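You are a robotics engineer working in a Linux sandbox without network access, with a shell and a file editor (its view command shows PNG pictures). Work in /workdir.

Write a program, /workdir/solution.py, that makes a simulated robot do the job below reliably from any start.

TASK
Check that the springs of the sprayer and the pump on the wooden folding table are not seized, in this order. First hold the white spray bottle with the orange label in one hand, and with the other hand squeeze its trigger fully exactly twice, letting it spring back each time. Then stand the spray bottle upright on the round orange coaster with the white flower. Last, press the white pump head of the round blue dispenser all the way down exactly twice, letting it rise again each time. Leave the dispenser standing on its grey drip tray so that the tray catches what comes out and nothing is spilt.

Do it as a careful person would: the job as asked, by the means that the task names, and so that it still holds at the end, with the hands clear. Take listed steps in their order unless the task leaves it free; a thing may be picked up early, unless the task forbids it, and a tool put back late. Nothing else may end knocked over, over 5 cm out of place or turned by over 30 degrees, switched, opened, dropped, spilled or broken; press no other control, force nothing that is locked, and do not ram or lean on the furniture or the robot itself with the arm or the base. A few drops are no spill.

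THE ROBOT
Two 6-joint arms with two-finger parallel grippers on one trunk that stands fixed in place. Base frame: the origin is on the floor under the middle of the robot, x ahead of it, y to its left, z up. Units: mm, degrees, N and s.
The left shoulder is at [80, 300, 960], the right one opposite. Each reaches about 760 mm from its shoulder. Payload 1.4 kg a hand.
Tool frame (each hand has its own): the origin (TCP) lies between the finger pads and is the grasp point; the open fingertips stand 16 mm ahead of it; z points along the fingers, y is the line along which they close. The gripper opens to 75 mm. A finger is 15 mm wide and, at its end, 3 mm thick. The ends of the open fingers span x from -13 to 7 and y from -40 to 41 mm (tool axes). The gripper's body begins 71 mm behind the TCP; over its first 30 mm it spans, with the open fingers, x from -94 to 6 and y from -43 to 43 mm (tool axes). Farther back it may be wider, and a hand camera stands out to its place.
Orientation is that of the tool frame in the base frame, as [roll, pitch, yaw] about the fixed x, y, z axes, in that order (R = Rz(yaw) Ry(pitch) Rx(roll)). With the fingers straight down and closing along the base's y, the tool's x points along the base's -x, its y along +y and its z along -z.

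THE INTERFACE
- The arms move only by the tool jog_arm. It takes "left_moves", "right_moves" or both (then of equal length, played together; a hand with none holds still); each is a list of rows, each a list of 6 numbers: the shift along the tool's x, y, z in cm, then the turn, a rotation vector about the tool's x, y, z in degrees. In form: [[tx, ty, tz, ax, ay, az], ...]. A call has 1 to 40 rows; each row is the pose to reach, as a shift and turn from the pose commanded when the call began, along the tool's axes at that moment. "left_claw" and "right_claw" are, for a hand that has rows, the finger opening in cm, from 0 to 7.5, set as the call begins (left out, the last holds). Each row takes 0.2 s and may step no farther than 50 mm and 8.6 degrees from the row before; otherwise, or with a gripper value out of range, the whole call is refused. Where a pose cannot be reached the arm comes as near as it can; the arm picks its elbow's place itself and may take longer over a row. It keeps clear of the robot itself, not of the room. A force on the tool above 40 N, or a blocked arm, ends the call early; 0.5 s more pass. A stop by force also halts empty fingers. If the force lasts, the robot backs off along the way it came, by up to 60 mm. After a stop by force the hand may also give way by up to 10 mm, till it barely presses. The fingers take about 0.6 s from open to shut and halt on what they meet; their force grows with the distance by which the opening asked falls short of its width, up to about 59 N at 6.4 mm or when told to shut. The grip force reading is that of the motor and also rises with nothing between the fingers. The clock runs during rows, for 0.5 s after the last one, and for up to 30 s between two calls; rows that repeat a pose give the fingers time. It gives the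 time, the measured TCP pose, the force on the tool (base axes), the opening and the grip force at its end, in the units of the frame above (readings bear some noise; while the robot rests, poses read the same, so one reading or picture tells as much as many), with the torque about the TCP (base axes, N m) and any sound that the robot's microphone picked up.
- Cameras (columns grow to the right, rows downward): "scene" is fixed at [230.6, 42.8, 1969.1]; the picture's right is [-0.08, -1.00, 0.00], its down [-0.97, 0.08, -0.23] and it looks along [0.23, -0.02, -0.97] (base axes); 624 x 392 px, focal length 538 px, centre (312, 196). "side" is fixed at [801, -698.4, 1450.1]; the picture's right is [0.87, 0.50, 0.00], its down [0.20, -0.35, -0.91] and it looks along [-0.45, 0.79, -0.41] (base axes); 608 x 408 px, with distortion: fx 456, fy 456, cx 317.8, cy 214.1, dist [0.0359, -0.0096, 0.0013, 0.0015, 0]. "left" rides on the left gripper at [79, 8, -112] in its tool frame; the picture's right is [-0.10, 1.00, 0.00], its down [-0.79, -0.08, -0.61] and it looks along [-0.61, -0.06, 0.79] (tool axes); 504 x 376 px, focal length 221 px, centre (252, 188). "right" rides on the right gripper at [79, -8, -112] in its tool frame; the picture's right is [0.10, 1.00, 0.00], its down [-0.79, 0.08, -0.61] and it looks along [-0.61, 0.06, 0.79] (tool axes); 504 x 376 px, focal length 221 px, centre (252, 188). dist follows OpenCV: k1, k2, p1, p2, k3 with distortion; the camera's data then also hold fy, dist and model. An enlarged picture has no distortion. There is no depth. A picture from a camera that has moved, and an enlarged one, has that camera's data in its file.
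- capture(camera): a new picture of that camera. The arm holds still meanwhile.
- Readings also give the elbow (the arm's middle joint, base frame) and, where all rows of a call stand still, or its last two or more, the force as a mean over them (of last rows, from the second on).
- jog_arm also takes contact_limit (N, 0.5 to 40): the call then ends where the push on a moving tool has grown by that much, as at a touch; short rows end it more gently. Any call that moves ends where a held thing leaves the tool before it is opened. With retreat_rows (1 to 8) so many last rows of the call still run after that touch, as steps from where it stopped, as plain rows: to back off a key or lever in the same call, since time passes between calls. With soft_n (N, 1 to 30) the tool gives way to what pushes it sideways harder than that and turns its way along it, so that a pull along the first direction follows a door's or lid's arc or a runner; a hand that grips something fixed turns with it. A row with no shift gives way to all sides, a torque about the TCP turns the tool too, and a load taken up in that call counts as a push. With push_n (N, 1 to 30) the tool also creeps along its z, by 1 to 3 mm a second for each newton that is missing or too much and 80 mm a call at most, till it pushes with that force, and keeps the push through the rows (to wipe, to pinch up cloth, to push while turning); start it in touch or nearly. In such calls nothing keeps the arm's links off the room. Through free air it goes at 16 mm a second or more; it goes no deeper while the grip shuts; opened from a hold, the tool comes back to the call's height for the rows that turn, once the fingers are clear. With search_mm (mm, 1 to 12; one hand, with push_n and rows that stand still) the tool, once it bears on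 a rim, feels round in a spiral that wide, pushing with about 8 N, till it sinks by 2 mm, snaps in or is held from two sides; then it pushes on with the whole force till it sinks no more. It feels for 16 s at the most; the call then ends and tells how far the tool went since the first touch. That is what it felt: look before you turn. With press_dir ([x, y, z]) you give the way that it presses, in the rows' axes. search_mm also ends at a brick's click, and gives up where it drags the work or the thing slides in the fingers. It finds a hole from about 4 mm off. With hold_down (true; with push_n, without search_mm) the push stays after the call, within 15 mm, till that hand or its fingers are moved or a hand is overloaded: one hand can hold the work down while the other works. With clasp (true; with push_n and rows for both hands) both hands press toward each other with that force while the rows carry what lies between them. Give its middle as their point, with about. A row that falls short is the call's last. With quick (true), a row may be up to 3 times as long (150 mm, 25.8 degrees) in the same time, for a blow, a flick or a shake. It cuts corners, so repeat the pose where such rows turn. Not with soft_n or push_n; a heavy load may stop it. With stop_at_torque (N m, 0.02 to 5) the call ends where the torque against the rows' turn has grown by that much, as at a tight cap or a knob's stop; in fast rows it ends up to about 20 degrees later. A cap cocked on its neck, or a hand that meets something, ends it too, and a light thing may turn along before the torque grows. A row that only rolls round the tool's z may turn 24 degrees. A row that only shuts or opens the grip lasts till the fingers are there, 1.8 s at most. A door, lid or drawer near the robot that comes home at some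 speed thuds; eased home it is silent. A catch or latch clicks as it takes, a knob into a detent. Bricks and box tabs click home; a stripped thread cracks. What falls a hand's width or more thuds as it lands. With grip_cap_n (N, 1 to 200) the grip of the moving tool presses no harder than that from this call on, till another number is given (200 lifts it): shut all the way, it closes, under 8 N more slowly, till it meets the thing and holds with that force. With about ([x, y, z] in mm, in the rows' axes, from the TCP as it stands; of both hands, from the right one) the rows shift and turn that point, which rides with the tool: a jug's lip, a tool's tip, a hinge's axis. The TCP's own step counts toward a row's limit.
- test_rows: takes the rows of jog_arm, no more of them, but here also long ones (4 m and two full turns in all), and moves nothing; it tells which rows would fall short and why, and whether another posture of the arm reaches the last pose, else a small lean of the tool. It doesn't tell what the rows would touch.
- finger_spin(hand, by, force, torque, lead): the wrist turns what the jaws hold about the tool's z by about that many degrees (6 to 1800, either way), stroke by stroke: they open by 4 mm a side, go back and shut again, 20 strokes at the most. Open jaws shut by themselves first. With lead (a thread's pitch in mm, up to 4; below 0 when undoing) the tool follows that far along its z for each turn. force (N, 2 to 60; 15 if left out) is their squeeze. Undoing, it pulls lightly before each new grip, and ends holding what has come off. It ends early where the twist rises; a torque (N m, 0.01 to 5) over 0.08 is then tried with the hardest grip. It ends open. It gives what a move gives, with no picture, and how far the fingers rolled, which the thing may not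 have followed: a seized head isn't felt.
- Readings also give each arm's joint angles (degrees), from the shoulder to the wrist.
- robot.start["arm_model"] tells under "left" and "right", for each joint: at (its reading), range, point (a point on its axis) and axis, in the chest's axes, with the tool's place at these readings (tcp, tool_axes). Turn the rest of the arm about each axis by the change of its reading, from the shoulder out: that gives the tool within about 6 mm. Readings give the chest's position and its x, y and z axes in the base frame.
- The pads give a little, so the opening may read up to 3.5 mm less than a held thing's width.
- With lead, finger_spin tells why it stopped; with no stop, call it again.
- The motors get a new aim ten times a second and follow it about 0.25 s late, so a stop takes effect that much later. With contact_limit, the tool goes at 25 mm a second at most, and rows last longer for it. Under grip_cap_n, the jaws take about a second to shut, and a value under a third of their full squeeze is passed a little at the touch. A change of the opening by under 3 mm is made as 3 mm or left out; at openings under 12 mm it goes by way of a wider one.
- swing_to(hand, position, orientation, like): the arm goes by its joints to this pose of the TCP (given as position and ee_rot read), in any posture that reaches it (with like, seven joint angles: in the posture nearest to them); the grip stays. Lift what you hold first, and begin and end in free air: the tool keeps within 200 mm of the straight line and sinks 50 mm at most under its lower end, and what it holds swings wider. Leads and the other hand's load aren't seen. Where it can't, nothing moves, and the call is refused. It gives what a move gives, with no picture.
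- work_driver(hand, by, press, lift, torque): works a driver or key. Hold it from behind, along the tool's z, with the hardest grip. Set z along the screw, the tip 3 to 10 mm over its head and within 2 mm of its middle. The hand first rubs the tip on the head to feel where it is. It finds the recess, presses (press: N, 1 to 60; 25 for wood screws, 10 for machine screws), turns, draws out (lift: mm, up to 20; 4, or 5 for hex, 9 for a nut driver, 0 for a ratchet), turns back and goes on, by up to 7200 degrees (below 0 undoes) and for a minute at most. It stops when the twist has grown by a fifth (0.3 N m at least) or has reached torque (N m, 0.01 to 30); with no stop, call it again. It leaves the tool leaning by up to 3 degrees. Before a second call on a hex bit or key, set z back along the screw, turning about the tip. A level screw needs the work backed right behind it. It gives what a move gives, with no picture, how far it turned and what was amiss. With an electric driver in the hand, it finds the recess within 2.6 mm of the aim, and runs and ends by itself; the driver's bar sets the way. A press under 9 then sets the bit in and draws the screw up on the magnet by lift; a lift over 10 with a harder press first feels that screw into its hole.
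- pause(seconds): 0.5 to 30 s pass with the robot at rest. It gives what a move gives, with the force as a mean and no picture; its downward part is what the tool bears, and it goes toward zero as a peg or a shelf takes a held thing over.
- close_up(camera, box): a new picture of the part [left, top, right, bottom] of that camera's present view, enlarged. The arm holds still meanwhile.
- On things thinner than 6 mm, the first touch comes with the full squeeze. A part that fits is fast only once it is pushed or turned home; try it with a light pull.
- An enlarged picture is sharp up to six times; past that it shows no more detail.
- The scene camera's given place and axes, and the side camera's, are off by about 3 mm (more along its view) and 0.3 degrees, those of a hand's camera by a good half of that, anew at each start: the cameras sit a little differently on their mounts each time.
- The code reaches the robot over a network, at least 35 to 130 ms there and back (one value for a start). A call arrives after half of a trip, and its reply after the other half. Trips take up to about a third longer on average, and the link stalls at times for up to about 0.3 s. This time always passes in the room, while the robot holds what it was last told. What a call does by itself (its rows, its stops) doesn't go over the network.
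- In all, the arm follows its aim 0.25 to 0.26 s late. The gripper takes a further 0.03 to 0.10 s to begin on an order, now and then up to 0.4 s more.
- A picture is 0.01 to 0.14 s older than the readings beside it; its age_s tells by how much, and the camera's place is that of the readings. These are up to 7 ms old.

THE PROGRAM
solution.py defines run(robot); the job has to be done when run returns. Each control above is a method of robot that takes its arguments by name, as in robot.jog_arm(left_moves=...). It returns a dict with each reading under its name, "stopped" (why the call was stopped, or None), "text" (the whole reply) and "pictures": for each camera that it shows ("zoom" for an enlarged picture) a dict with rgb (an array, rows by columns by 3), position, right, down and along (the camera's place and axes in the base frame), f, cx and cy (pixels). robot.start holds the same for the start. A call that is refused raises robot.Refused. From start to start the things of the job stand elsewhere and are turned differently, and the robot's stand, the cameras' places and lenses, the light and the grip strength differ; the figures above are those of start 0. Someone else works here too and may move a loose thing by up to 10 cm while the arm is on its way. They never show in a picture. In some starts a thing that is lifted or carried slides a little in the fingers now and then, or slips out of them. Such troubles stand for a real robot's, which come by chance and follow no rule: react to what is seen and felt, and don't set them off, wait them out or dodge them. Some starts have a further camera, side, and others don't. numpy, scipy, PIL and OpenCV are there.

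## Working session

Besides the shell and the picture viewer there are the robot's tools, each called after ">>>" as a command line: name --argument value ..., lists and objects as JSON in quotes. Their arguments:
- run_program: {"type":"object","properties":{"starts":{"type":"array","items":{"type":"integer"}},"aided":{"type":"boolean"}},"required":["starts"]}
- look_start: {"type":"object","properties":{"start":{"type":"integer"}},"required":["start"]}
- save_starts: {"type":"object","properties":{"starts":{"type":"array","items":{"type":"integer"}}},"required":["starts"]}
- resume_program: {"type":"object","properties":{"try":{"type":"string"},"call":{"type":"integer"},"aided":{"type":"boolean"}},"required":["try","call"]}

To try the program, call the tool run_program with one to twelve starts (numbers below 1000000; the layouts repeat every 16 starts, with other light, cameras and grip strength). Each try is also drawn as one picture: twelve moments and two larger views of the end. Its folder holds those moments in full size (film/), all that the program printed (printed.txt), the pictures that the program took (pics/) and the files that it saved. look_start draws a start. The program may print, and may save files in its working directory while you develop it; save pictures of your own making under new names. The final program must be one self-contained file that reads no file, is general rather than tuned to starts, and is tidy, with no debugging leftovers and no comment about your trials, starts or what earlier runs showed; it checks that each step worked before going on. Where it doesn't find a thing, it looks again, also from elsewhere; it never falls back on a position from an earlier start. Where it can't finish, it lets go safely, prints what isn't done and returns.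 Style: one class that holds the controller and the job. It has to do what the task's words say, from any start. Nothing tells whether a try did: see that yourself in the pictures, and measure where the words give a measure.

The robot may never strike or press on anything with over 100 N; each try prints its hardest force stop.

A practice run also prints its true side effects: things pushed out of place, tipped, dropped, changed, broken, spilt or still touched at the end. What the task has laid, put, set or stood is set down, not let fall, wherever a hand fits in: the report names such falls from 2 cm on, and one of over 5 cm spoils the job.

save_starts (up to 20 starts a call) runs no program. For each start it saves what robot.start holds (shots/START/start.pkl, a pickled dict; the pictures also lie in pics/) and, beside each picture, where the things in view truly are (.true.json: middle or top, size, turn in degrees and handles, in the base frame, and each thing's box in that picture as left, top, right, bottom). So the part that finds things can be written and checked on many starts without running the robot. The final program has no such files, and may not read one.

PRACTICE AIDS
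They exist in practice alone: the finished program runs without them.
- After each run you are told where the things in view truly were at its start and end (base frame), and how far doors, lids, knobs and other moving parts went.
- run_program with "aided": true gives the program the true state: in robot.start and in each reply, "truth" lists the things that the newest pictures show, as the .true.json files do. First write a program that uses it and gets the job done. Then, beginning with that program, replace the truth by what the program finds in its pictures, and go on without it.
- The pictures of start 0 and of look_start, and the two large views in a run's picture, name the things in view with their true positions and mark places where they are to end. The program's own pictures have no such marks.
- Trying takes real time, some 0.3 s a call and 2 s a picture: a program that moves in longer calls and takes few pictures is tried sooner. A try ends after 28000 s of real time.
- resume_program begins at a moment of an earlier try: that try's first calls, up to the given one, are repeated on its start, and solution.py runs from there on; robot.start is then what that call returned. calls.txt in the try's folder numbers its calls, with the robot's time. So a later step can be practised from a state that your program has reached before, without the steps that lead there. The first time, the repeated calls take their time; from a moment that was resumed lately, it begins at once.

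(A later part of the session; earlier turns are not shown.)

View /workdir/runs/048_start52000/film.png

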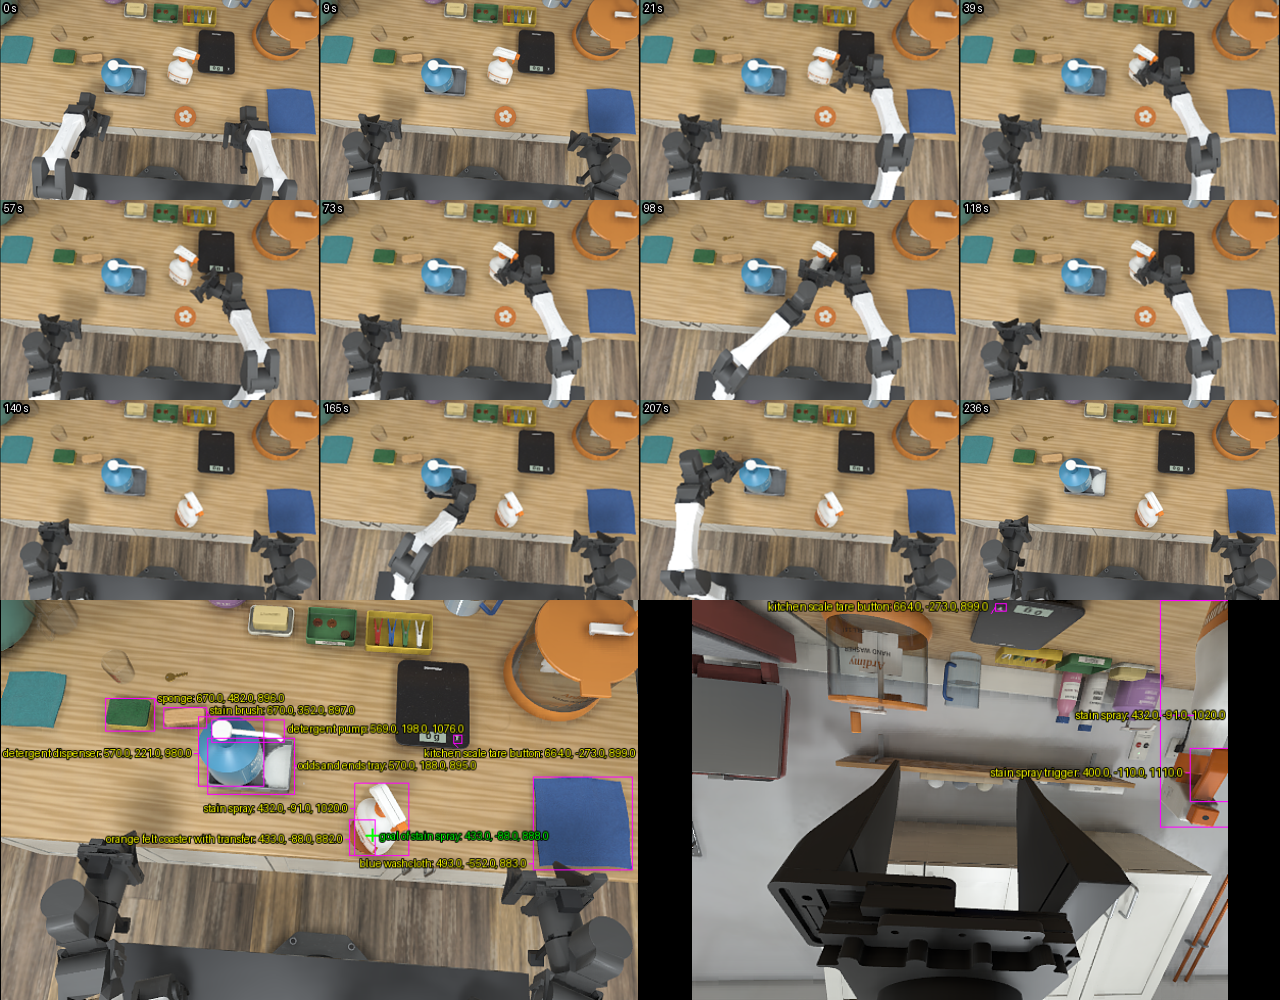

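View /workdir/runs/048_start52004/film.png

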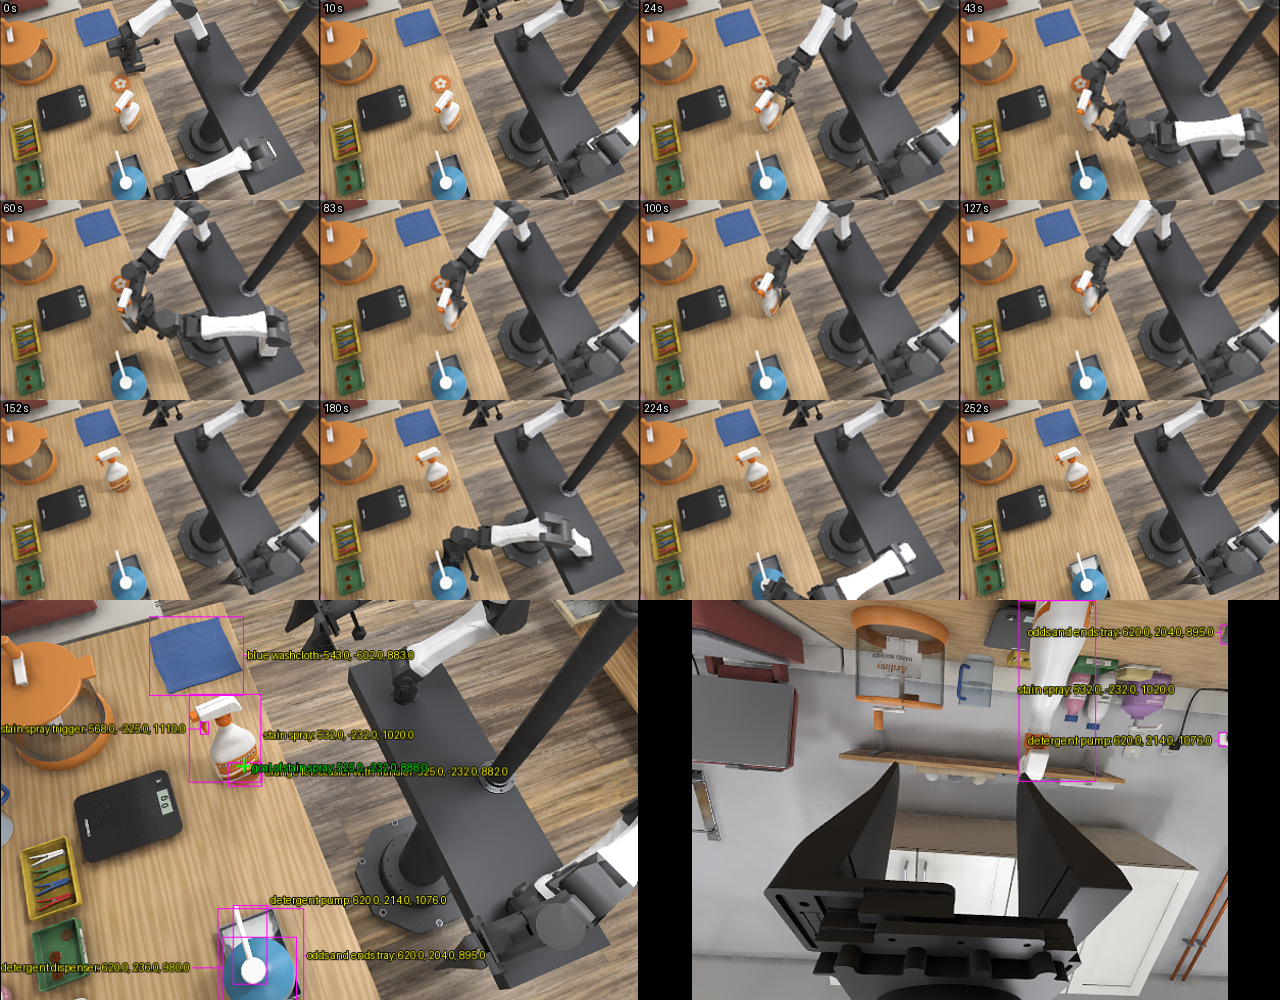

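```bash
cd /workdir && head -c 1500 runs/048_start52000/calls.txt; echo; grep -n "grip_cap_n" runs/048_start52000/calls.txt | cut -c1-250
```

```text
1 1.2 s jog_arm
2 3.8 s jog_arm
3 5.0 s jog_arm
4 7.5 s jog_arm
5 7.6 s capture
6 8.1 s close_up
7 8.5 s capture
8 8.8 s close_up
9 9.3 s capture
10 9.9 s close_up
11 10.4 s capture
12 10.5 s close_up
13 10.7 s capture
14 11.0 s close_up
15 12.8 s jog_arm
16 15.6 s jog_arm
17 15.7 s close_up
18 16.0 s capture
19 18.7 s jog_arm
20 18.8 s capture
21 20.2 s jog_arm
22 21.4 s jog_arm
23 22.3 s jog_arm
24 23.5 s jog_arm
25 24.6 s jog_arm
26 25.8 s jog_arm
27 27.0 s jog_arm
28 28.1 s jog_arm
29 29.4 s jog_arm
30 31.6 s jog_arm
31 33.1 s jog_arm
32 33.9 s jog_arm
33 33.9 s capture
34 35.9 s jog_arm
35 36.0 s capture
36 37.0 s jog_arm
37 37.7 s jog_arm
38 37.8 s capture
39 39.4 s jog_arm
40 40.3 s jog_arm
41 41.3 s jog_arm
42 42.2 s jog_arm
43 44.0 s jog_arm
44 46.1 s jog_arm
45 48.7 s jog_arm
46 48.7 s close_up
47 49.2 s close_up
48 49.4 s close_up
49 51.1 s jog_arm
50 53.7 s jog_arm
51 53.7 s close_up
52 54.1 s capture
53 56.7 s jog_arm
54 56.8 s capture
55 58.2 s jog_arm
56 59.4 s jog_arm
57 60.6 s jog_arm
58 61.8 s jog_arm
59 63.0 s jog_arm
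60 63.9 s jog_arm
61 65.1 s jog_arm
62 66.0 s jog_arm
63 67.3 s jog_arm
64 69.5 s jog_arm
65 71.0 s jog_arm
66 71.9 s jog_arm
67 71.9 s capture
68 73.0 s jog_arm
69 73.1 s capture
70 73.3 s capture
71 75.1 s jog_arm
72 77.7 s jog_arm
73 77.8 s capture
74 80.1 s jog_arm
75 80.1 s capture
76 81.5 s jog_arm
77 82.4 s jog_arm
78 83.4 s jog_arm
79 84.3 s jog_arm
80 84.4 s capture
81 84.8 s capture
82 86.1 s jog_arm
83 87.2 s jog_arm
84 88.1 s jog_a
```

>>> run_program --starts '[52010,52011,52012,52013,52014,52015,63009,63016,63018,63020]'

```text
start 52010: the program ran to its end; ended at 255 s after 209 calls; force stops 0; side effects: none; picture: runs/049_start52010/film.png
truly, at the start (base frame, mm): stain spray middle [601.0, -11.0, 1015.0], turned 103.0 degrees; stain spray trigger middle [609.0, -47.0, 1105.0], turned to -0.0 degrees (shut 0.0, open 20.0); orange felt coaster with transfer middle [503.0, -258.0, 882.0], turned -23.0 degrees; detergent pump middle [579.0, 177.0, 1076.0], slid to -0.0 (shut 0.0, open 18.0); odds and ends tray middle [579.0, 175.0, 895.0], turned 90.0 degrees; detergent dispenser middle [579.0, 200.0, 980.0], turned 0.0 degrees; kitchen scale tare button middle [673.0, -285.0, 899.0], slid to -0.0 (shut 0.0, open 2.0); stain brush middle [679.0, 340.0, 897.0], turned -80.0 degrees; stain kit drawer middle [647.0, 360.0, 750.0], slid to 0.0 (shut 0.0, open 336.0); sponge middle [679.0, 470.0, 896.0]; blue washcloth middle [543.0, -602.0, 883.0], its own corners [[436.0, -505.0, 883.0], [444.0, -703.0, 883.0], [643.0, -695.0, 884.0], [635.0, -498.0, 884.0]], 100% lying open; sock drawer middle [647.0, -80.0, 750.0], slid to -0.0 (shut 0.0, open 336.0); spare pacs drawer middle [647.0, -520.0, 750.0], slid to 0.0 (shut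 0.0, open 336.0); kitchen scale middle [759.0, -230.0, 889.0], turned -90.0 degrees; brass door key middle [835.0, 345.0, 881.0], turned -70.0 degrees; dosing cup middle [789.0, 510.0, 910.0], turned -90.0 degrees
truly, at the end (base frame, mm): stain spray middle [506.0, -257.0, 1020.0], turned 6.0 degrees; stain spray trigger middle [469.0, -260.0, 1110.0], turned to -0.0 degrees (shut 0.0, open 20.0); orange felt coaster with transfer middle [503.0, -258.0, 882.0], turned -23.0 degrees; detergent pump middle [579.0, 186.0, 1076.0], slid to -0.0 (shut 0.0, open 18.0); detergent dispenser middle [579.0, 208.0, 980.0], turned -1.0 degrees; odds and ends tray middle [579.0, 176.0, 895.0], turned 90.0 degrees; kitchen scale tare button middle [673.0, -285.0, 899.0], slid to -0.0 (shut 0.0, open 2.0); stain brush middle [679.0, 340.0, 897.0], turned -80.0 degrees; blue washcloth middle [543.0, -602.0, 883.0], its own corners [[436.0, -505.0, 883.0], [444.0, -703.0, 883.0], [643.0, -695.0, 884.0], [635.0, -498.0, 884.0]], 100% lying open; sponge middle [679.0, 470.0, 896.0]
truly, parts that move: stain spray trigger turns from 0 (shut) to 20 (open) degrees: -0 at the start, -0 to 20 on the way, -0 at the end; detergent pump slides from 0 (shut) to 18 (open) mm: -0 at the start, -0 to 18 on the way, -0 at the end; kitchen scale tare button slides from 0 (shut) to 2 (open) mm: -0 at the start, -0 to -0 on the way, -0 at the end; stain kit drawer slides from 0 (shut) to 336 (open) mm: 0 at the start, 0 to 0 on the way, 0 at the end; sock drawer slides from 0 (shut) to 336 (open) mm: -0 at the start, -0 to -0 on the way, -0 at the end; spare pacs drawer slides from 0 (shut) to 336 (open) mm: 0 at the start, 0 to 0 on the way, 0 at the end; clothes peg leg turns from 0 (shut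) to 22 (open) degrees: -0 at the start, -0 to -0 on the way, -0 at the end; clothes peg leg turns from 0 (shut) to 22 (open) degrees: -0 at the start, -0 to -0 on the way, -0 at the end
The job is done.

start 52011: the program ran to its end; ended at 250 s after 228 calls; force stops 0; side effects: none; picture: runs/049_start52011/film.png
truly, at the start (base frame, mm): stain spray middle [514.0, -21.0, 1015.0], turned 170.0 degrees; stain spray trigger middle [551.0, -28.0, 1105.0], turned to -0.0 degrees (shut 0.0, open 20.0); orange felt coaster with transfer middle [596.0, -272.0, 882.0], turned -86.0 degrees; detergent pump middle [620.0, 217.0, 1076.0], slid to -0.0 (shut 0.0, open 18.0); odds and ends tray middle [620.0, 215.0, 895.0], turned 90.0 degrees; detergent dispenser middle [620.0, 240.0, 980.0], turned 0.0 degrees; stain kit drawer middle [647.0, 360.0, 750.0], slid to 0.0 (shut 0.0, open 336.0); kitchen scale tare button middle [714.0, -245.0, 899.0], slid to -0.0 (shut 0.0, open 2.0); blue washcloth middle [543.0, -602.0, 883.0], its own corners [[436.0, -505.0, 883.0], [444.0, -703.0, 883.0], [643.0, -695.0, 884.0], [635.0, -498.0, 884.0]], 100% lying open; stain brush middle [720.0, 380.0, 897.0], turned -80.0 degrees; spare pacs drawer middle [647.0, -520.0, 750.0], slid to 0.0 (shut 0.0, open 336.0); sock drawer middle [647.0, -80.0, 750.0], slid to -0.0 (shut 0.0, open 336.0); sponge middle [720.0, 510.0, 896.0]; kitchen scale middle [800.0, -190.0, 889.0], turned -90.0 degrees; brass door key middle [835.0, 345.0, 881.0], turned -70.0 degrees
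truly, at the end (base frame, mm): stain spray middle [602.0, -271.0, 1020.0], turned -177.0 degrees; stain spray trigger middle [639.0, -270.0, 1110.0], turned to -0.0 degrees (shut 0.0, open 20.0); orange felt coaster with transfer middle [596.0, -272.0, 882.0], turned -86.0 degrees; detergent pump middle [620.0, 227.0, 1076.0], slid to -0.0 (shut 0.0, open 18.0); detergent dispenser middle [620.0, 249.0, 980.0], turned -1.0 degrees; odds and ends tray middle [620.0, 216.0, 895.0], turned 90.0 degrees; blue washcloth middle [543.0, -602.0, 883.0], its own corners [[436.0, -505.0, 883.0], [444.0, -703.0, 883.0], [643.0, -695.0, 884.0], [635.0, -498.0, 884.0]], 100% lying open; stain brush middle [720.0, 380.0, 897.0], turned -80.0 degrees
truly, parts that move: stain spray trigger turns from 0 (shut) to 20 (open) degrees: -0 at the start, -0 to 20 on the way, -0 at the end; detergent pump slides from 0 (shut) to 18 (open) mm: -0 at the start, -0 to 18 on the way, -0 at the end; stain kit drawer slides from 0 (shut) to 336 (open) mm: 0 at the start, 0 to 0 on the way, 0 at the end; kitchen scale tare button slides from 0 (shut) to 2 (open) mm: -0 at the start, -0 to -0 on the way, -0 at the end; spare pacs drawer slides from 0 (shut) to 336 (open) mm: 0 at the start, 0 to 0 on the way, 0 at the end; sock drawer slides from 0 (shut) to 336 (open) mm: -0 at the start, -0 to -0 on the way, -0 at the end; clothes peg leg turns from 0 (shut) to 22 (open) degrees: -0 at the start, -0 to -0 on the way, -0 at the end; clothes peg leg turns from 0 (shut) to 22 (open) degrees: -0 at the start, -0 to -0 on the way, -0 at the end
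Trying again: the bottle has slid far down in the fingers.
The job is done.

start 52012: the program ran to its end; ended at 263 s after 246 calls; force stops 0; side effects: none; picture: runs/049_start52012/film.png
truly, at the start (base frame, mm): stain spray middle [588.0, -157.0, 1015.0], turned 76.0 degrees; stain spray trigger middle [580.0, -193.0, 1105.0], turned to -0.0 degrees (shut 0.0, open 20.0); orange felt coaster with transfer middle [495.0, -294.0, 882.0], turned -70.0 degrees; detergent pump middle [588.0, 127.0, 1076.0], slid to -0.0 (shut 0.0, open 18.0); detergent dispenser middle [588.0, 150.0, 980.0], turned 0.0 degrees; odds and ends tray middle [588.0, 125.0, 895.0], turned 90.0 degrees; stain kit drawer middle [647.0, 310.0, 750.0], slid to 0.0 (shut 0.0, open 336.0); kitchen scale tare button middle [682.0, -335.0, 899.0], slid to -0.0 (shut 0.0, open 2.0); stain brush middle [688.0, 290.0, 897.0], turned -80.0 degrees; sponge middle [688.0, 420.0, 896.0]; sock drawer middle [647.0, -130.0, 750.0], slid to -0.0 (shut 0.0, open 336.0); kitchen scale middle [768.0, -280.0, 889.0], turned -90.0 degrees; blue washcloth middle [543.0, -652.0, 883.0], its own corners [[436.0, -555.0, 883.0], [444.0, -753.0, 883.0], [643.0, -745.0, 884.0], [635.0, -548.0, 884.0]], 100% lying open; spare pacs drawer middle [647.0, -570.0, 750.0], slid to 0.0 (shut 0.0, open 336.0); dosing cup middle [798.0, 460.0, 910.0], turned -90.0 degrees; brass door key middle [835.0, 295.0, 881.0], turned -70.0 degrees
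truly, at the end (base frame, mm): stain spray middle [497.0, -294.0, 1020.0], turned 0.0 degrees; stain spray trigger middle [461.0, -294.0, 1110.0], turned to -0.0 degrees (shut 0.0, open 20.0); orange felt coaster with transfer middle [495.0, -294.0, 882.0], turned -71.0 degrees; detergent pump middle [588.0, 135.0, 1076.0], slid to -0.0 (shut 0.0, open 18.0); detergent dispenser middle [588.0, 158.0, 980.0], turned -1.0 degrees; kitchen scale tare button middle [682.0, -335.0, 899.0], slid to -0.0 (shut 0.0, open 2.0); odds and ends tray middle [588.0, 126.0, 895.0], turned 90.0 degrees; stain brush middle [688.0, 290.0, 897.0], turned -80.0 degrees; sponge middle [688.0, 420.0, 896.0]; blue washcloth middle [543.0, -652.0, 883.0], its own corners [[436.0, -555.0, 883.0], [444.0, -753.0, 883.0], [643.0, -745.0, 884.0], [635.0, -548.0, 884.0]], 100% lying open
truly, parts that move: stain spray trigger turns from 0 (shut) to 20 (open) degrees: -0 at the start, -0 to 20 on the way, -0 at the end; detergent pump slides from 0 (shut) to 18 (open) mm: -0 at the start, -0 to 18 on the way, -0 at the end; stain kit drawer slides from 0 (shut) to 336 (open) mm: 0 at the start, 0 to 0 on the way, 0 at the end; kitchen scale tare button slides from 0 (shut) to 2 (open) mm: -0 at the start, -0 to -0 on the way, -0 at the end; sock drawer slides from 0 (shut) to 336 (open) mm: -0 at the start, -0 to -0 on the way, -0 at the end; spare pacs drawer slides from 0 (shut) to 336 (open) mm: 0 at the start, 0 to 0 on the way, 0 at the end; hand crank washer lid turns from 0 (shut) to 105 (open) degrees: -0 at the start, -0 to -0 on the way, -0 at the end; hand washer crank turns from 0 (shut) to 360 (open) degrees: -0.1 at the start, -0.1 to -0.1 on the way, -0.1 at the end
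Trying again: the bottle has slid far down in the fingers.
The job is done.

start 52013: the program ran to its end; ended at 259 s after 228 calls; force stops 0; side effects: none; picture: runs/049_start52013/film.png
truly, at the start (base frame, mm): stain spray middle [654.0, -33.0, 1015.0], turned 23.0 degrees; stain spray trigger middle [620.0, -47.0, 1105.0], turned to -0.0 degrees (shut 0.0, open 20.0); orange felt coaster with transfer middle [520.0, -262.0, 882.0], turned -52.0 degrees; detergent pump middle [670.0, 149.0, 1076.0], slid to -0.0 (shut 0.0, open 18.0); detergent dispenser middle [670.0, 172.0, 980.0], turned 0.0 degrees; odds and ends tray middle [670.0, 147.0, 895.0], turned 90.0 degrees; stain kit drawer middle [697.0, 360.0, 750.0], slid to 0.0 (shut 0.0, open 336.0); blue washcloth middle [593.0, -602.0, 883.0], its own corners [[486.0, -505.0, 883.0], [494.0, -703.0, 883.0], [693.0, -695.0, 884.0], [685.0, -498.0, 884.0]], 100% lying open; kitchen scale tare button middle [764.0, -313.0, 899.0], slid to -0.0 (shut 0.0, open 2.0); stain brush middle [770.0, 312.0, 897.0], turned -80.0 degrees; sock drawer middle [697.0, -80.0, 750.0], slid to -0.0 (shut 0.0, open 336.0); sponge middle [770.0, 442.0, 896.0]; spare pacs drawer middle [697.0, -520.0, 750.0], slid to 0.0 (shut 0.0, open 336.0)
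truly, at the end (base frame, mm): stain spray middle [529.0, -274.0, 1020.0], turned 4.0 degrees; stain spray trigger middle [492.0, -277.0, 1110.0], turned to -0.0 degrees (shut 0.0, open 20.0); orange felt coaster with transfer middle [520.0, -262.0, 882.0], turned -52.0 degrees; detergent pump middle [670.0, 161.0, 1076.0], slid to -0.0 (shut 0.0, open 18.0); detergent dispenser middle [670.0, 184.0, 980.0], turned -1.0 degrees; blue washcloth middle [593.0, -602.0, 883.0], its own corners [[486.0, -505.0, 883.0], [494.0, -703.0, 883.0], [693.0, -695.0, 884.0], [685.0, -498.0, 884.0]], 100% lying open
truly, parts that move: stain spray trigger turns from 0 (shut) to 20 (open) degrees: -0 at the start, -0 to 20 on the way, -0 at the end; detergent pump slides from 0 (shut) to 18 (open) mm: -0 at the start, -0 to 18 on the way, -0 at the end; stain kit drawer slides from 0 (shut) to 336 (open) mm: 0 at the start, 0 to 0 on the way, 0 at the end; kitchen scale tare button slides from 0 (shut) to 2 (open) mm: -0 at the start, -0 to -0 on the way, -0 at the end; sock drawer slides from 0 (shut) to 336 (open) mm: -0 at the start, -0 to -0 on the way, -0 at the end; spare pacs drawer slides from 0 (shut) to 336 (open) mm: 0 at the start, 0 to 0 on the way, 0 at the end; clothes peg leg turns from 0 (shut) to 22 (open) degrees: -0 at the start, -0 to -0 on the way, -0 at the end; clothes peg leg turns from 0 (shut) to 22 (open) degrees: -0 at the start, -0 to -0 on the way, -0 at the end
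Trying again: the bottle has slid far down in the fingers.
The job is done.

start 52014: the program ran to its end; ended at 247 s after 213 calls; force stops 0; side effects: none; picture: runs/049_start52014/film.png
truly, at the start (base frame, mm): stain spray middle [489.0, -67.0, 1015.0], turned -47.0 degrees; stain spray trigger middle [464.0, -40.0, 1105.0], turned to -0.0 degrees (shut 0.0, open 20.0); orange felt coaster with transfer middle [473.0, -247.0, 882.0], turned -152.0 degrees; detergent pump middle [576.0, 127.0, 1076.0], slid to -0.0 (shut 0.0, open 18.0); detergent dispenser middle [576.0, 150.0, 980.0], turned 0.0 degrees; odds and ends tray middle [576.0, 125.0, 895.0], turned 90.0 degrees; kitchen scale tare button middle [670.0, -335.0, 899.0], slid to -0.0 (shut 0.0, open 2.0); stain brush middle [676.0, 290.0, 897.0], turned -80.0 degrees; stain kit drawer middle [647.0, 310.0, 750.0], slid to 0.0 (shut 0.0, open 336.0); sponge middle [676.0, 420.0, 896.0]; sock drawer middle [647.0, -130.0, 750.0], slid to -0.0 (shut 0.0, open 336.0); kitchen scale middle [756.0, -280.0, 889.0], turned -90.0 degrees; blue washcloth middle [543.0, -652.0, 883.0], its own corners [[436.0, -555.0, 883.0], [444.0, -753.0, 883.0], [643.0, -745.0, 884.0], [635.0, -548.0, 884.0]], 100% lying open; spare pacs drawer middle [647.0, -570.0, 750.0], slid to 0.0 (shut 0.0, open 336.0); dosing cup middle [786.0, 460.0, 910.0], turned -90.0 degrees; brass door key middle [835.0, 295.0, 881.0], turned -70.0 degrees
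truly, at the end (base frame, mm): stain spray middle [476.0, -248.0, 1020.0], turned 6.0 degrees; stain spray trigger middle [440.0, -252.0, 1110.0], turned to -0.0 degrees (shut 0.0, open 20.0); orange felt coaster with transfer middle [473.0, -247.0, 882.0], turned -152.0 degrees; detergent pump middle [576.0, 137.0, 1076.0], slid to -0.0 (shut 0.0, open 18.0); detergent dispenser middle [576.0, 160.0, 980.0], turned -1.0 degrees; kitchen scale tare button middle [670.0, -335.0, 899.0], slid to -0.0 (shut 0.0, open 2.0); odds and ends tray middle [576.0, 126.0, 895.0], turned 90.0 degrees; stain brush middle [676.0, 290.0, 897.0], turned -80.0 degrees; sponge middle [676.0, 420.0, 896.0]; blue washcloth middle [543.0, -652.0, 883.0], its own corners [[436.0, -555.0, 883.0], [444.0, -753.0, 883.0], [643.0, -745.0, 884.0], [635.0, -548.0, 884.0]], 100% lying open
truly, parts that move: stain spray trigger turns from 0 (shut) to 20 (open) degrees: -0 at the start, -0 to 20 on the way, -0 at the end; detergent pump slides from 0 (shut) to 18 (open) mm: -0 at the start, -0 to 18 on the way, -0 at the end; kitchen scale tare button slides from 0 (shut) to 2 (open) mm: -0 at the start, -0 to -0 on the way, -0 at the end; stain kit drawer slides from 0 (shut) to 336 (open) mm: 0 at the start, 0 to 0 on the way, 0 at the end; sock drawer slides from 0 (shut) to 336 (open) mm: -0 at the start, -0 to -0 on the way, -0 at the end; spare pacs drawer slides from 0 (shut) to 336 (open) mm: 0 at the start, 0 to 0 on the way, 0 at the end
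The job is done.

start 52015: the program ran to its end; ended at 203 s after 192 calls; force stops 0; side effects: none; picture: runs/049_start52015/film.png
truly, at the start (base frame, mm): stain spray middle [597.0, -86.0, 1015.0], turned -133.0 degrees; stain spray trigger middle [622.0, -59.0, 1105.0], turned to -0.0 degrees (shut 0.0, open 20.0); orange felt coaster with transfer middle [559.0, -247.0, 882.0], turned 45.0 degrees; detergent pump middle [590.0, 127.0, 1076.0], slid to -0.0 (shut 0.0, open 18.0); detergent dispenser middle [590.0, 150.0, 980.0], turned 0.0 degrees; odds and ends tray middle [590.0, 125.0, 895.0], turned 90.0 degrees; stain kit drawer middle [647.0, 310.0, 750.0], slid to 0.0 (shut 0.0, open 336.0); kitchen scale tare button middle [684.0, -335.0, 899.0], slid to -0.0 (shut 0.0, open 2.0); stain brush middle [690.0, 290.0, 897.0], turned -80.0 degrees; sponge middle [690.0, 420.0, 896.0]; sock drawer middle [647.0, -130.0, 750.0], slid to -0.0 (shut 0.0, open 336.0); kitchen scale middle [770.0, -280.0, 889.0], turned -90.0 degrees; blue washcloth middle [543.0, -652.0, 883.0], its own corners [[436.0, -555.0, 883.0], [444.0, -753.0, 883.0], [643.0, -745.0, 884.0], [635.0, -548.0, 884.0]], 100% lying open; spare pacs drawer middle [647.0, -570.0, 750.0], slid to 0.0 (shut 0.0, open 336.0); dosing cup middle [800.0, 460.0, 910.0], turned -90.0 degrees; brass door key middle [835.0, 295.0, 881.0], turned -70.0 degrees
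truly, at the end (base frame, mm): stain spray middle [564.0, -245.0, 1020.0], turned -173.0 degrees; stain spray trigger middle [600.0, -241.0, 1110.0], turned to -0.0 degrees (shut 0.0, open 20.0); orange felt coaster with transfer middle [559.0, -247.0, 882.0], turned 45.0 degrees; detergent pump middle [590.0, 137.0, 1076.0], slid to -0.0 (shut 0.0, open 18.0); detergent dispenser middle [590.0, 159.0, 980.0], turned -1.0 degrees; odds and ends tray middle [590.0, 126.0, 895.0], turned 90.0 degrees; stain brush middle [690.0, 290.0, 897.0], turned -80.0 degrees; sponge middle [690.0, 420.0, 896.0]; blue washcloth middle [543.0, -652.0, 883.0], its own corners [[436.0, -555.0, 883.0], [444.0, -753.0, 883.0], [643.0, -745.0, 884.0], [635.0, -548.0, 884.0]], 100% lying open
truly, parts that move: stain spray trigger turns from 0 (shut) to 20 (open) degrees: -0 at the start, -0 to 20 on the way, -0 at the end; detergent pump slides from 0 (shut) to 18 (open) mm: -0 at the start, -0 to 18 on the way, -0 at the end; stain kit drawer slides from 0 (shut) to 336 (open) mm: 0 at the start, 0 to 0 on the way, 0 at the end; kitchen scale tare button slides from 0 (shut) to 2 (open) mm: -0 at the start, -0 to -0 on the way, -0 at the end; sock drawer slides from 0 (shut) to 336 (open) mm: -0 at the start, -0 to -0 on the way, -0 at the end; spare pacs drawer slides from 0 (shut) to 336 (open) mm: 0 at the start, 0 to 0 on the way, 0 at the end; clothes peg leg turns from 0 (shut) to 22 (open) degrees: -0 at the start, -0 to -0 on the way, -0 at the end; clothes peg leg turns from 0 (shut) to 22 (open) degrees: -0 at the start, -0 to -0 on the way, -0 at the end
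The job is done.

start 63009: the program ran to its end; ended at 247 s after 227 calls; force stops 0; side effects: none; picture: runs/049_start63009/film.png
truly, at the start (base frame, mm): stain spray middle [634.0, -95.0, 1015.0], turned 94.0 degrees; stain spray trigger middle [637.0, -132.0, 1105.0], turned to -0.0 degrees (shut 0.0, open 20.0); orange felt coaster with transfer middle [491.0, -368.0, 882.0], turned -165.0 degrees; detergent pump middle [620.0, 144.0, 1076.0], slid to -0.0 (shut 0.0, open 18.0); detergent dispenser middle [620.0, 167.0, 980.0], turned 0.0 degrees; odds and ends tray middle [620.0, 142.0, 895.0], turned 90.0 degrees; stain kit drawer middle [647.0, 360.0, 750.0], slid to 0.0 (shut 0.0, open 336.0); kitchen scale tare button middle [714.0, -318.0, 899.0], slid to -0.0 (shut 0.0, open 2.0); stain brush middle [720.0, 307.0, 897.0], turned -80.0 degrees; blue washcloth middle [543.0, -602.0, 883.0], its own corners [[436.0, -505.0, 883.0], [444.0, -703.0, 883.0], [643.0, -695.0, 884.0], [635.0, -498.0, 884.0]], 100% lying open; sponge middle [720.0, 437.0, 896.0]; spare pacs drawer middle [647.0, -520.0, 750.0], slid to 0.0 (shut 0.0, open 336.0); sock drawer middle [647.0, -80.0, 750.0], slid to -0.0 (shut 0.0, open 336.0); kitchen scale middle [800.0, -263.0, 889.0], turned -90.0 degrees; brass door key middle [835.0, 345.0, 881.0], turned -70.0 degrees
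truly, at the end (base frame, mm): stain spray middle [490.0, -369.0, 1020.0], turned -9.0 degrees; stain spray trigger middle [454.0, -363.0, 1110.0], turned to -0.0 degrees (shut 0.0, open 20.0); orange felt coaster with transfer middle [491.0, -368.0, 882.0], turned -165.0 degrees; detergent pump middle [620.0, 155.0, 1076.0], slid to -0.0 (shut 0.0, open 18.0); detergent dispenser middle [620.0, 177.0, 980.0], turned 0.0 degrees; blue washcloth middle [543.0, -602.0, 883.0], its own corners [[436.0, -505.0, 883.0], [444.0, -703.0, 883.0], [643.0, -695.0, 884.0], [635.0, -498.0, 884.0]], 100% lying open; odds and ends tray middle [620.0, 143.0, 895.0], turned 90.0 degrees; kitchen scale tare button middle [714.0, -318.0, 899.0], slid to -0.0 (shut 0.0, open 2.0); stain brush middle [720.0, 307.0, 897.0], turned -80.0 degrees
truly, parts that move: stain spray trigger turns from 0 (shut) to 20 (open) degrees: -0 at the start, -0 to 20 on the way, -0 at the end; detergent pump slides from 0 (shut) to 18 (open) mm: -0 at the start, -0 to 18 on the way, -0 at the end; stain kit drawer slides from 0 (shut) to 336 (open) mm: 0 at the start, 0 to 0 on the way, 0 at the end; kitchen scale tare button slides from 0 (shut) to 2 (open) mm: -0 at the start, -0 to -0 on the way, -0 at the end; spare pacs drawer slides from 0 (shut) to 336 (open) mm: 0 at the start, 0 to 0 on the way, 0 at the end; sock drawer slides from 0 (shut) to 336 (open) mm: -0 at the start, -0 to -0 on the way, -0 at the end; clothes peg leg turns from 0 (shut) to 22 (open) degrees: -0 at the start, -0 to -0 on the way, -0 at the end; clothes peg leg turns from 0 (shut) to 22 (open) degrees: -0 at the start, -0 to -0 on the way, -0 at the end
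The job is done.

start 63016: the program ran to its end; ended at 235 s after 214 calls; force stops 0; side effects: none; picture: runs/049_start63016/film.png
truly, at the start (base frame, mm): stain spray middle [638.0, 5.0, 1015.0], turned 135.0 degrees; stain spray trigger middle [663.0, -21.0, 1105.0], turned to -0.0 degrees (shut 0.0, open 20.0); orange felt coaster with transfer middle [585.0, -251.0, 882.0], turned -31.0 degrees; detergent pump middle [720.0, 217.0, 1076.0], slid to -0.0 (shut 0.0, open 18.0); blue washcloth middle [643.0, -502.0, 883.0], its own corners [[536.0, -405.0, 883.0], [544.0, -603.0, 883.0], [743.0, -595.0, 884.0], [735.0, -398.0, 884.0]], 100% lying open; odds and ends tray middle [720.0, 215.0, 895.0], turned 90.0 degrees; detergent dispenser middle [720.0, 240.0, 980.0], turned 0.0 degrees; spare pacs drawer middle [747.0, -420.0, 750.0], slid to 0.0 (shut 0.0, open 336.0); stain kit drawer middle [747.0, 460.0, 750.0], slid to 0.0 (shut 0.0, open 336.0); kitchen scale tare button middle [814.0, -245.0, 899.0], slid to -0.0 (shut 0.0, open 2.0); stain brush middle [820.0, 380.0, 897.0], turned -80.0 degrees
truly, at the end (base frame, mm): stain spray middle [591.0, -250.0, 1020.0], turned -174.0 degrees; stain spray trigger middle [627.0, -246.0, 1110.0], turned to -0.0 degrees (shut 0.0, open 20.0); orange felt coaster with transfer middle [585.0, -251.0, 882.0], turned -31.0 degrees; detergent pump middle [720.0, 226.0, 1076.0], slid to -0.0 (shut 0.0, open 18.0); detergent dispenser middle [720.0, 249.0, 980.0], turned -1.0 degrees; blue washcloth middle [643.0, -502.0, 883.0], its own corners [[536.0, -405.0, 883.0], [544.0, -603.0, 883.0], [743.0, -595.0, 884.0], [735.0, -398.0, 884.0]], 100% lying open
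truly, parts that move: stain spray trigger turns from 0 (shut) to 20 (open) degrees: -0 at the start, -0 to 20 on the way, -0 at the end; detergent pump slides from 0 (shut) to 18 (open) mm: -0 at the start, -0 to 18 on the way, -0 at the end; spare pacs drawer slides from 0 (shut) to 336 (open) mm: 0 at the start, 0 to 0 on the way, 0 at the end; stain kit drawer slides from 0 (shut) to 336 (open) mm: 0 at the start, 0 to 0 on the way, 0 at the end; kitchen scale tare button slides from 0 (shut) to 2 (open) mm: -0 at the start, -0 to -0 on the way, -0 at the end; sock drawer slides from 0 (shut) to 336 (open) mm: -0 at the start, -0 to -0 on the way, -0 at the end
The job is done.

start 63018: the program ran to its end; ended at 360 s after 342 calls; force stops 0; side effects: none; picture: runs/049_start63018/film.png
truly, at the start (base frame, mm): stain spray middle [601.0, -11.0, 1015.0], turned 103.0 degrees; stain spray trigger middle [609.0, -47.0, 1105.0], turned to -0.0 degrees (shut 0.0, open 20.0); orange felt coaster with transfer middle [503.0, -258.0, 882.0], turned -23.0 degrees; detergent pump middle [579.0, 177.0, 1076.0], slid to -0.0 (shut 0.0, open 18.0); odds and ends tray middle [579.0, 175.0, 895.0], turned 90.0 degrees; detergent dispenser middle [579.0, 200.0, 980.0], turned 0.0 degrees; kitchen scale tare button middle [673.0, -285.0, 899.0], slid to -0.0 (shut 0.0, open 2.0); stain brush middle [679.0, 340.0, 897.0], turned -80.0 degrees; stain kit drawer middle [647.0, 360.0, 750.0], slid to 0.0 (shut 0.0, open 336.0); sponge middle [679.0, 470.0, 896.0]; blue washcloth middle [543.0, -602.0, 883.0], its own corners [[436.0, -505.0, 883.0], [444.0, -703.0, 883.0], [643.0, -695.0, 884.0], [635.0, -498.0, 884.0]], 100% lying open;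 sock drawer middle [647.0, -80.0, 750.0], slid to -0.0 (shut 0.0, open 336.0); spare pacs drawer middle [647.0, -520.0, 750.0], slid to 0.0 (shut 0.0, open 336.0); kitchen scale middle [759.0, -230.0, 889.0], turned -90.0 degrees; brass door key middle [835.0, 345.0, 881.0], turned -70.0 degrees; dosing cup middle [789.0, 510.0, 910.0], turned -90.0 degrees
truly, at the end (base frame, mm): stain spray middle [506.0, -263.0, 1020.0], turned 4.0 degrees; stain spray trigger middle [469.0, -266.0, 1110.0], turned to -0.0 degrees (shut 0.0, open 20.0); orange felt coaster with transfer middle [503.0, -258.0, 882.0], turned -23.0 degrees; detergent pump middle [579.0, 186.0, 1076.0], slid to -0.0 (shut 0.0, open 18.0); detergent dispenser middle [579.0, 208.0, 980.0], turned -1.0 degrees; odds and ends tray middle [579.0, 177.0, 895.0], turned 90.0 degrees; kitchen scale tare button middle [673.0, -285.0, 899.0], slid to -0.0 (shut 0.0, open 2.0); stain brush middle [679.0, 340.0, 897.0], turned -80.0 degrees; blue washcloth middle [543.0, -602.0, 883.0], its own corners [[436.0, -505.0, 883.0], [444.0, -703.0, 883.0], [643.0, -695.0, 884.0], [635.0, -498.0, 884.0]], 100% lying open; sponge middle [679.0, 470.0, 896.0]
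truly, parts that move: stain spray trigger turns from 0 (shut) to 20 (open) degrees: -0 at the start, -0 to 20 on the way, -0 at the end; detergent pump slides from 0 (shut) to 18 (open) mm: -0 at the start, -0 to 18 on the way, -0 at the end; kitchen scale tare button slides from 0 (shut) to 2 (open) mm: -0 at the start, -0 to -0 on the way, -0 at the end; stain kit drawer slides from 0 (shut) to 336 (open) mm: 0 at the start, 0 to 0 on the way, 0 at the end; sock drawer slides from 0 (shut) to 336 (open) mm: -0 at the start, -0 to -0 on the way, -0 at the end; spare pacs drawer slides from 0 (shut) to 336 (open) mm: 0 at the start, 0 to 0 on the way, 0 at the end; clothes peg leg turns from 0 (shut) to 22 (open) degrees: -0 at the start, -0 to -0 on the way, -0 at the end; clothes peg leg turns from 0 (shut) to 22 (open) degrees: -0 at the start, -0 to -0 on the way, -0 at the end
Trying again: the bottle has slid far down in the fingers.
Trying again: the bottle has slid far down in the fingers.
The job is done.

start 63020: the program ran to its end; ended at 229 s after 213 calls; force stops 0; side effects: none; picture: runs/049_start63020/film.png
truly, at the start (base frame, mm): stain spray middle [588.0, -157.0, 1015.0], turned 76.0 degrees; stain spray trigger middle [580.0, -193.0, 1105.0], turned to -0.0 degrees (shut 0.0, open 20.0); orange felt coaster with transfer middle [495.0, -294.0, 882.0], turned -70.0 degrees; detergent pump middle [588.0, 127.0, 1076.0], slid to -0.0 (shut 0.0, open 18.0); detergent dispenser middle [588.0, 150.0, 980.0], turned 0.0 degrees; odds and ends tray middle [588.0, 125.0, 895.0], turned 90.0 degrees; kitchen scale tare button middle [682.0, -335.0, 899.0], slid to -0.0 (shut 0.0, open 2.0); stain kit drawer middle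 [647.0, 310.0, 750.0], slid to 0.0 (shut 0.0, open 336.0); stain brush middle [688.0, 290.0, 897.0], turned -80.0 degrees; sponge middle [688.0, 420.0, 896.0]; sock drawer middle [647.0, -130.0, 750.0], slid to -0.0 (shut 0.0, open 336.0); kitchen scale middle [768.0, -280.0, 889.0], turned -90.0 degrees; blue washcloth middle [543.0, -652.0, 883.0], its own corners [[436.0, -555.0, 883.0], [444.0, -753.0, 883.0], [643.0, -745.0, 884.0], [635.0, -548.0, 884.0]], 100% lying open; spare pacs drawer middle [647.0, -570.0, 750.0], slid to 0.0 (shut 0.0, open 336.0); dosing cup middle [798.0, 460.0, 910.0], turned -90.0 degrees; brass door key middle [835.0, 295.0, 881.0], turned -70.0 degrees
truly, at the end (base frame, mm): stain spray middle [498.0, -293.0, 1020.0], turned 1.0 degrees; stain spray trigger middle [461.0, -294.0, 1110.0], turned to -0.0 degrees (shut 0.0, open 20.0); orange felt coaster with transfer middle [495.0, -294.0, 882.0], turned -70.0 degrees; detergent pump middle [587.0, 138.0, 1076.0], slid to -0.0 (shut 0.0, open 18.0); detergent dispenser middle [588.0, 161.0, 980.0], turned -1.0 degrees; odds and ends tray middle [588.0, 126.0, 895.0], turned 90.0 degrees; kitchen scale tare button middle [682.0, -335.0, 899.0], slid to -0.0 (shut 0.0, open 2.0); stain brush middle [688.0, 290.0, 897.0], turned -80.0 degrees; sponge middle [688.0, 420.0, 896.0]
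truly, parts that move: stain spray trigger turns from 0 (shut) to 20 (open) degrees: -0 at the start, -0 to 20 on the way, -0 at the end; detergent pump slides from 0 (shut) to 18 (open) mm: -0 at the start, -0 to 18 on the way, -0 at the end; kitchen scale tare button slides from 0 (shut) to 2 (open) mm: -0 at the start, -0 to -0 on the way, -0 at the end; stain kit drawer slides from 0 (shut) to 336 (open) mm: 0 at the start, 0 to 0 on the way, 0 at the end; sock drawer slides from 0 (shut) to 336 (open) mm: -0 at the start, -0 to -0 on the way, -0 at the end; spare pacs drawer slides from 0 (shut) to 336 (open) mm: 0 at the start, 0 to 0 on the way, 0 at the end; hand crank washer lid turns from 0 (shut) to 105 (open) degrees: -0 at the start, -0 to -0 on the way, -0 at the end; clothes peg leg turns from 0 (shut) to 22 (open) degrees: -0 at the start, -0 to -0 on the way, -0 at the end
The job is done.
```

View /workdir/runs/049_start52013/film.png

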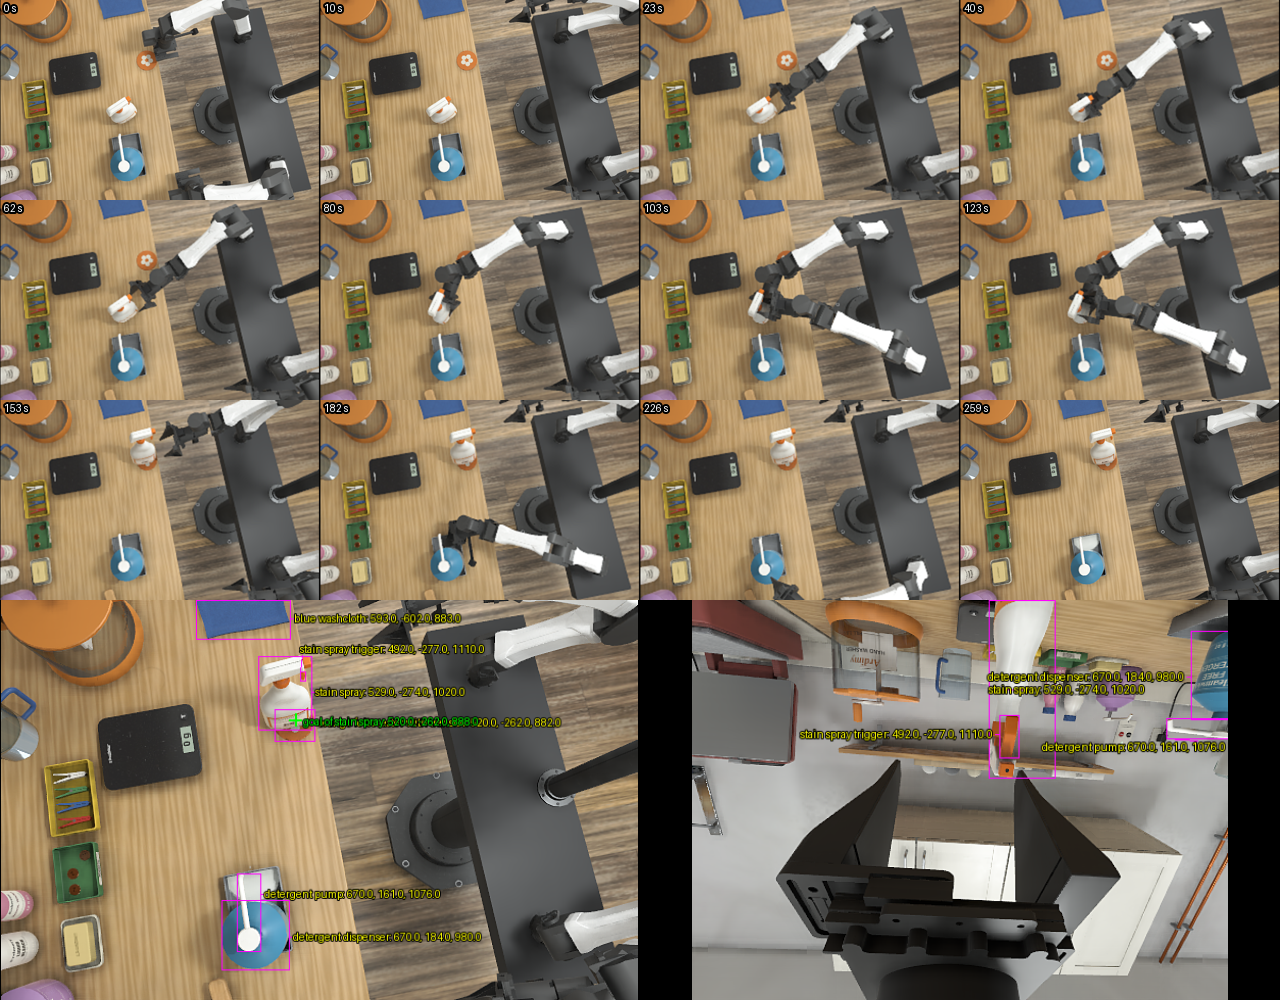

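View /workdir/runs/049_start63018/film.png

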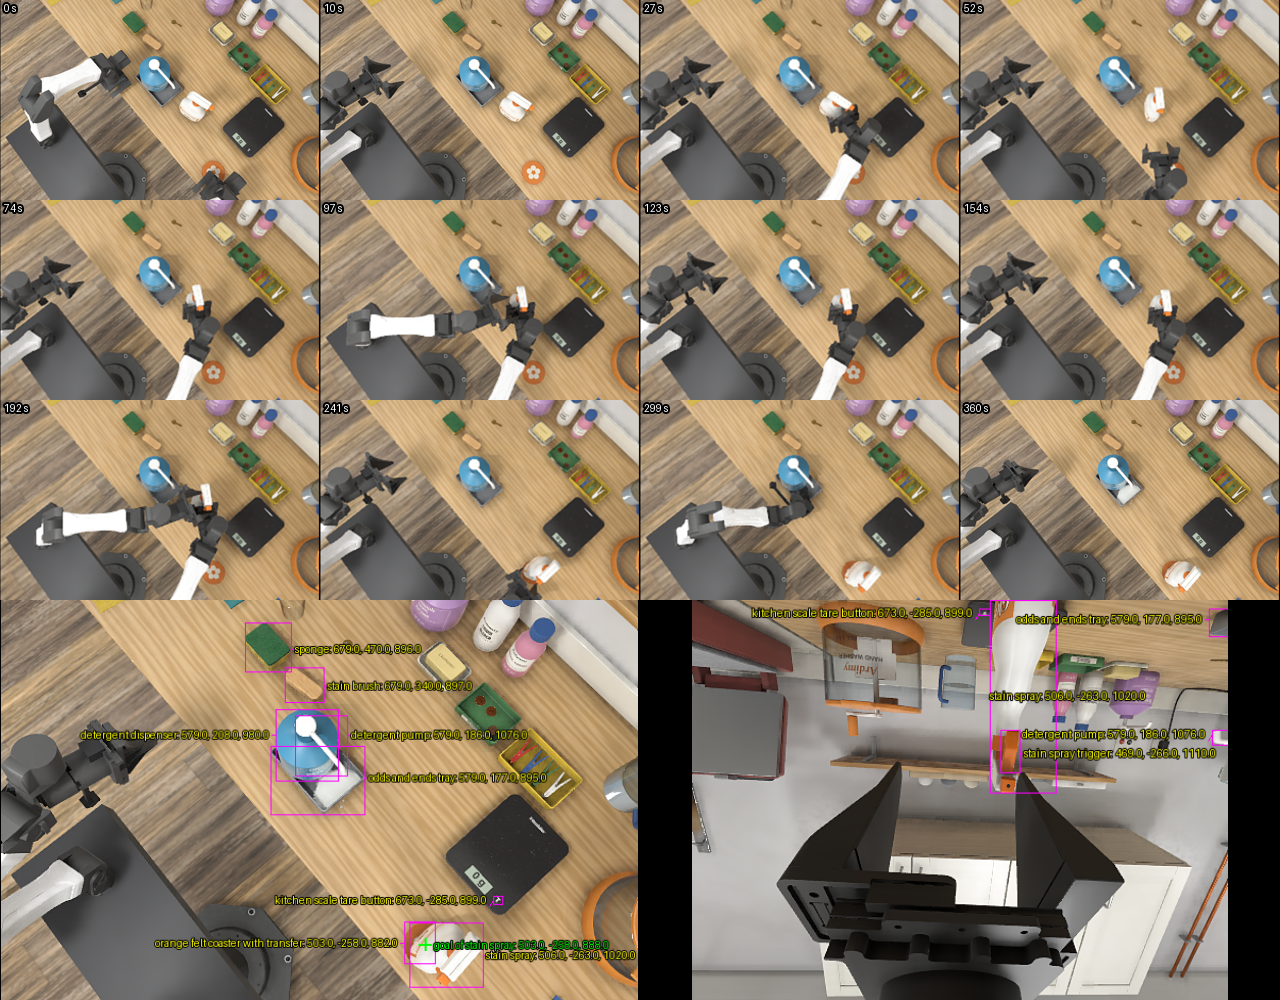

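```bash
cd /workdir && ls runs/049_start52013 runs/049_start52013/film; ls runs/049_start52013/pics | grep png | tr '\n' ' '; grep -n "COASTER\b\|^BOTTLE\|def lathe" -A3 src/a_vision.py | head -60
```

```text
runs/049_start52013:
calls.txt
film
film.png
pics
printed.txt
solution.py

runs/049_start52013/film:
00_0s.png
01_10s.png
02_23s.png
03_40s.png
04_62s.png
05_80s.png
06_103s.png
07_123s.png
08_153s.png
09_182s.png
10_226s.png
11_259s.png
000_left.png 000_right.png 000_scene.png 000_side.png 006_scene.png 007_zoom.png 008_side.png 009_zoom.png 010_scene.png 011_zoom.png 012_scene.png 013_zoom.png 014_scene.png 015_zoom.png 018_zoom.png 019_right.png 022_right.png 037_right.png 050_zoom.png 051_zoom.png 053_zoom.png 056_zoom.png 057_right.png 060_right.png 076_right.png 078_right.png 079_right.png 084_left.png 086_left.png 092_right.png 093_left.png 101_left.png 110_right.png 111_left.png 119_left.png 127_right.png 128_left.png 134_zoom.png 135_zoom.png 143_right.png 144_zoom.png 156_zoom.png 157_zoom.png 158_zoom.png 162_zoom.png 163_left.png 165_left.png 177_zoom.png 180_zoom.png 183_zoom.png 185_zoom.png 187_zoom.png 189_zoom.png 191_zoom.png 193_zoom.png 195_zoom.png 198_zoom.png 200_zoom.png 202_zoom.png 204_zoom.png 206_zoom.png 221_zoom.png 222_zoom.png 223_zoom.png 226_zoom.png 227_left.png 229_left.png 239_left.png 243_left.png 252_left.png 256_left.png 259_zoom.png 260_zoom.png 261_zoom.png 82:def lathe(*rings):
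83-    """Points of rings (height, radius) or (height, half length, half width, squareness)."""
84-    a = np.linspace(0, 2 * np.pi, 32, endpoint=False)
85-    points = []
--
168:BOTTLE, BOTTLE_BODY, TRIGGER = bottle_model()
169-DISPENSER, DISPENSER_BODY, PUMP_HEAD, DISPENSER_ON_TRAY = dispenser_model()
170:COASTER = model([(ORANGE, lathe((0, 47.5), (4.5, 47.5)))],
171-                [(WHITE, (0, 15, 5))] + [(ORANGE, 40 * level(a) + 5 * UP) for a in range(0, 360, 90)])
172:THINGS = {"bottle": BOTTLE, "coaster": COASTER, "dispenser": DISPENSER}
173-TRIGGER_PIVOT = np.array([-33.0, 0.0, 248.0])
174-PUMP_TOP, PUMP_STROKE = 205.0, 18.0
175-
```

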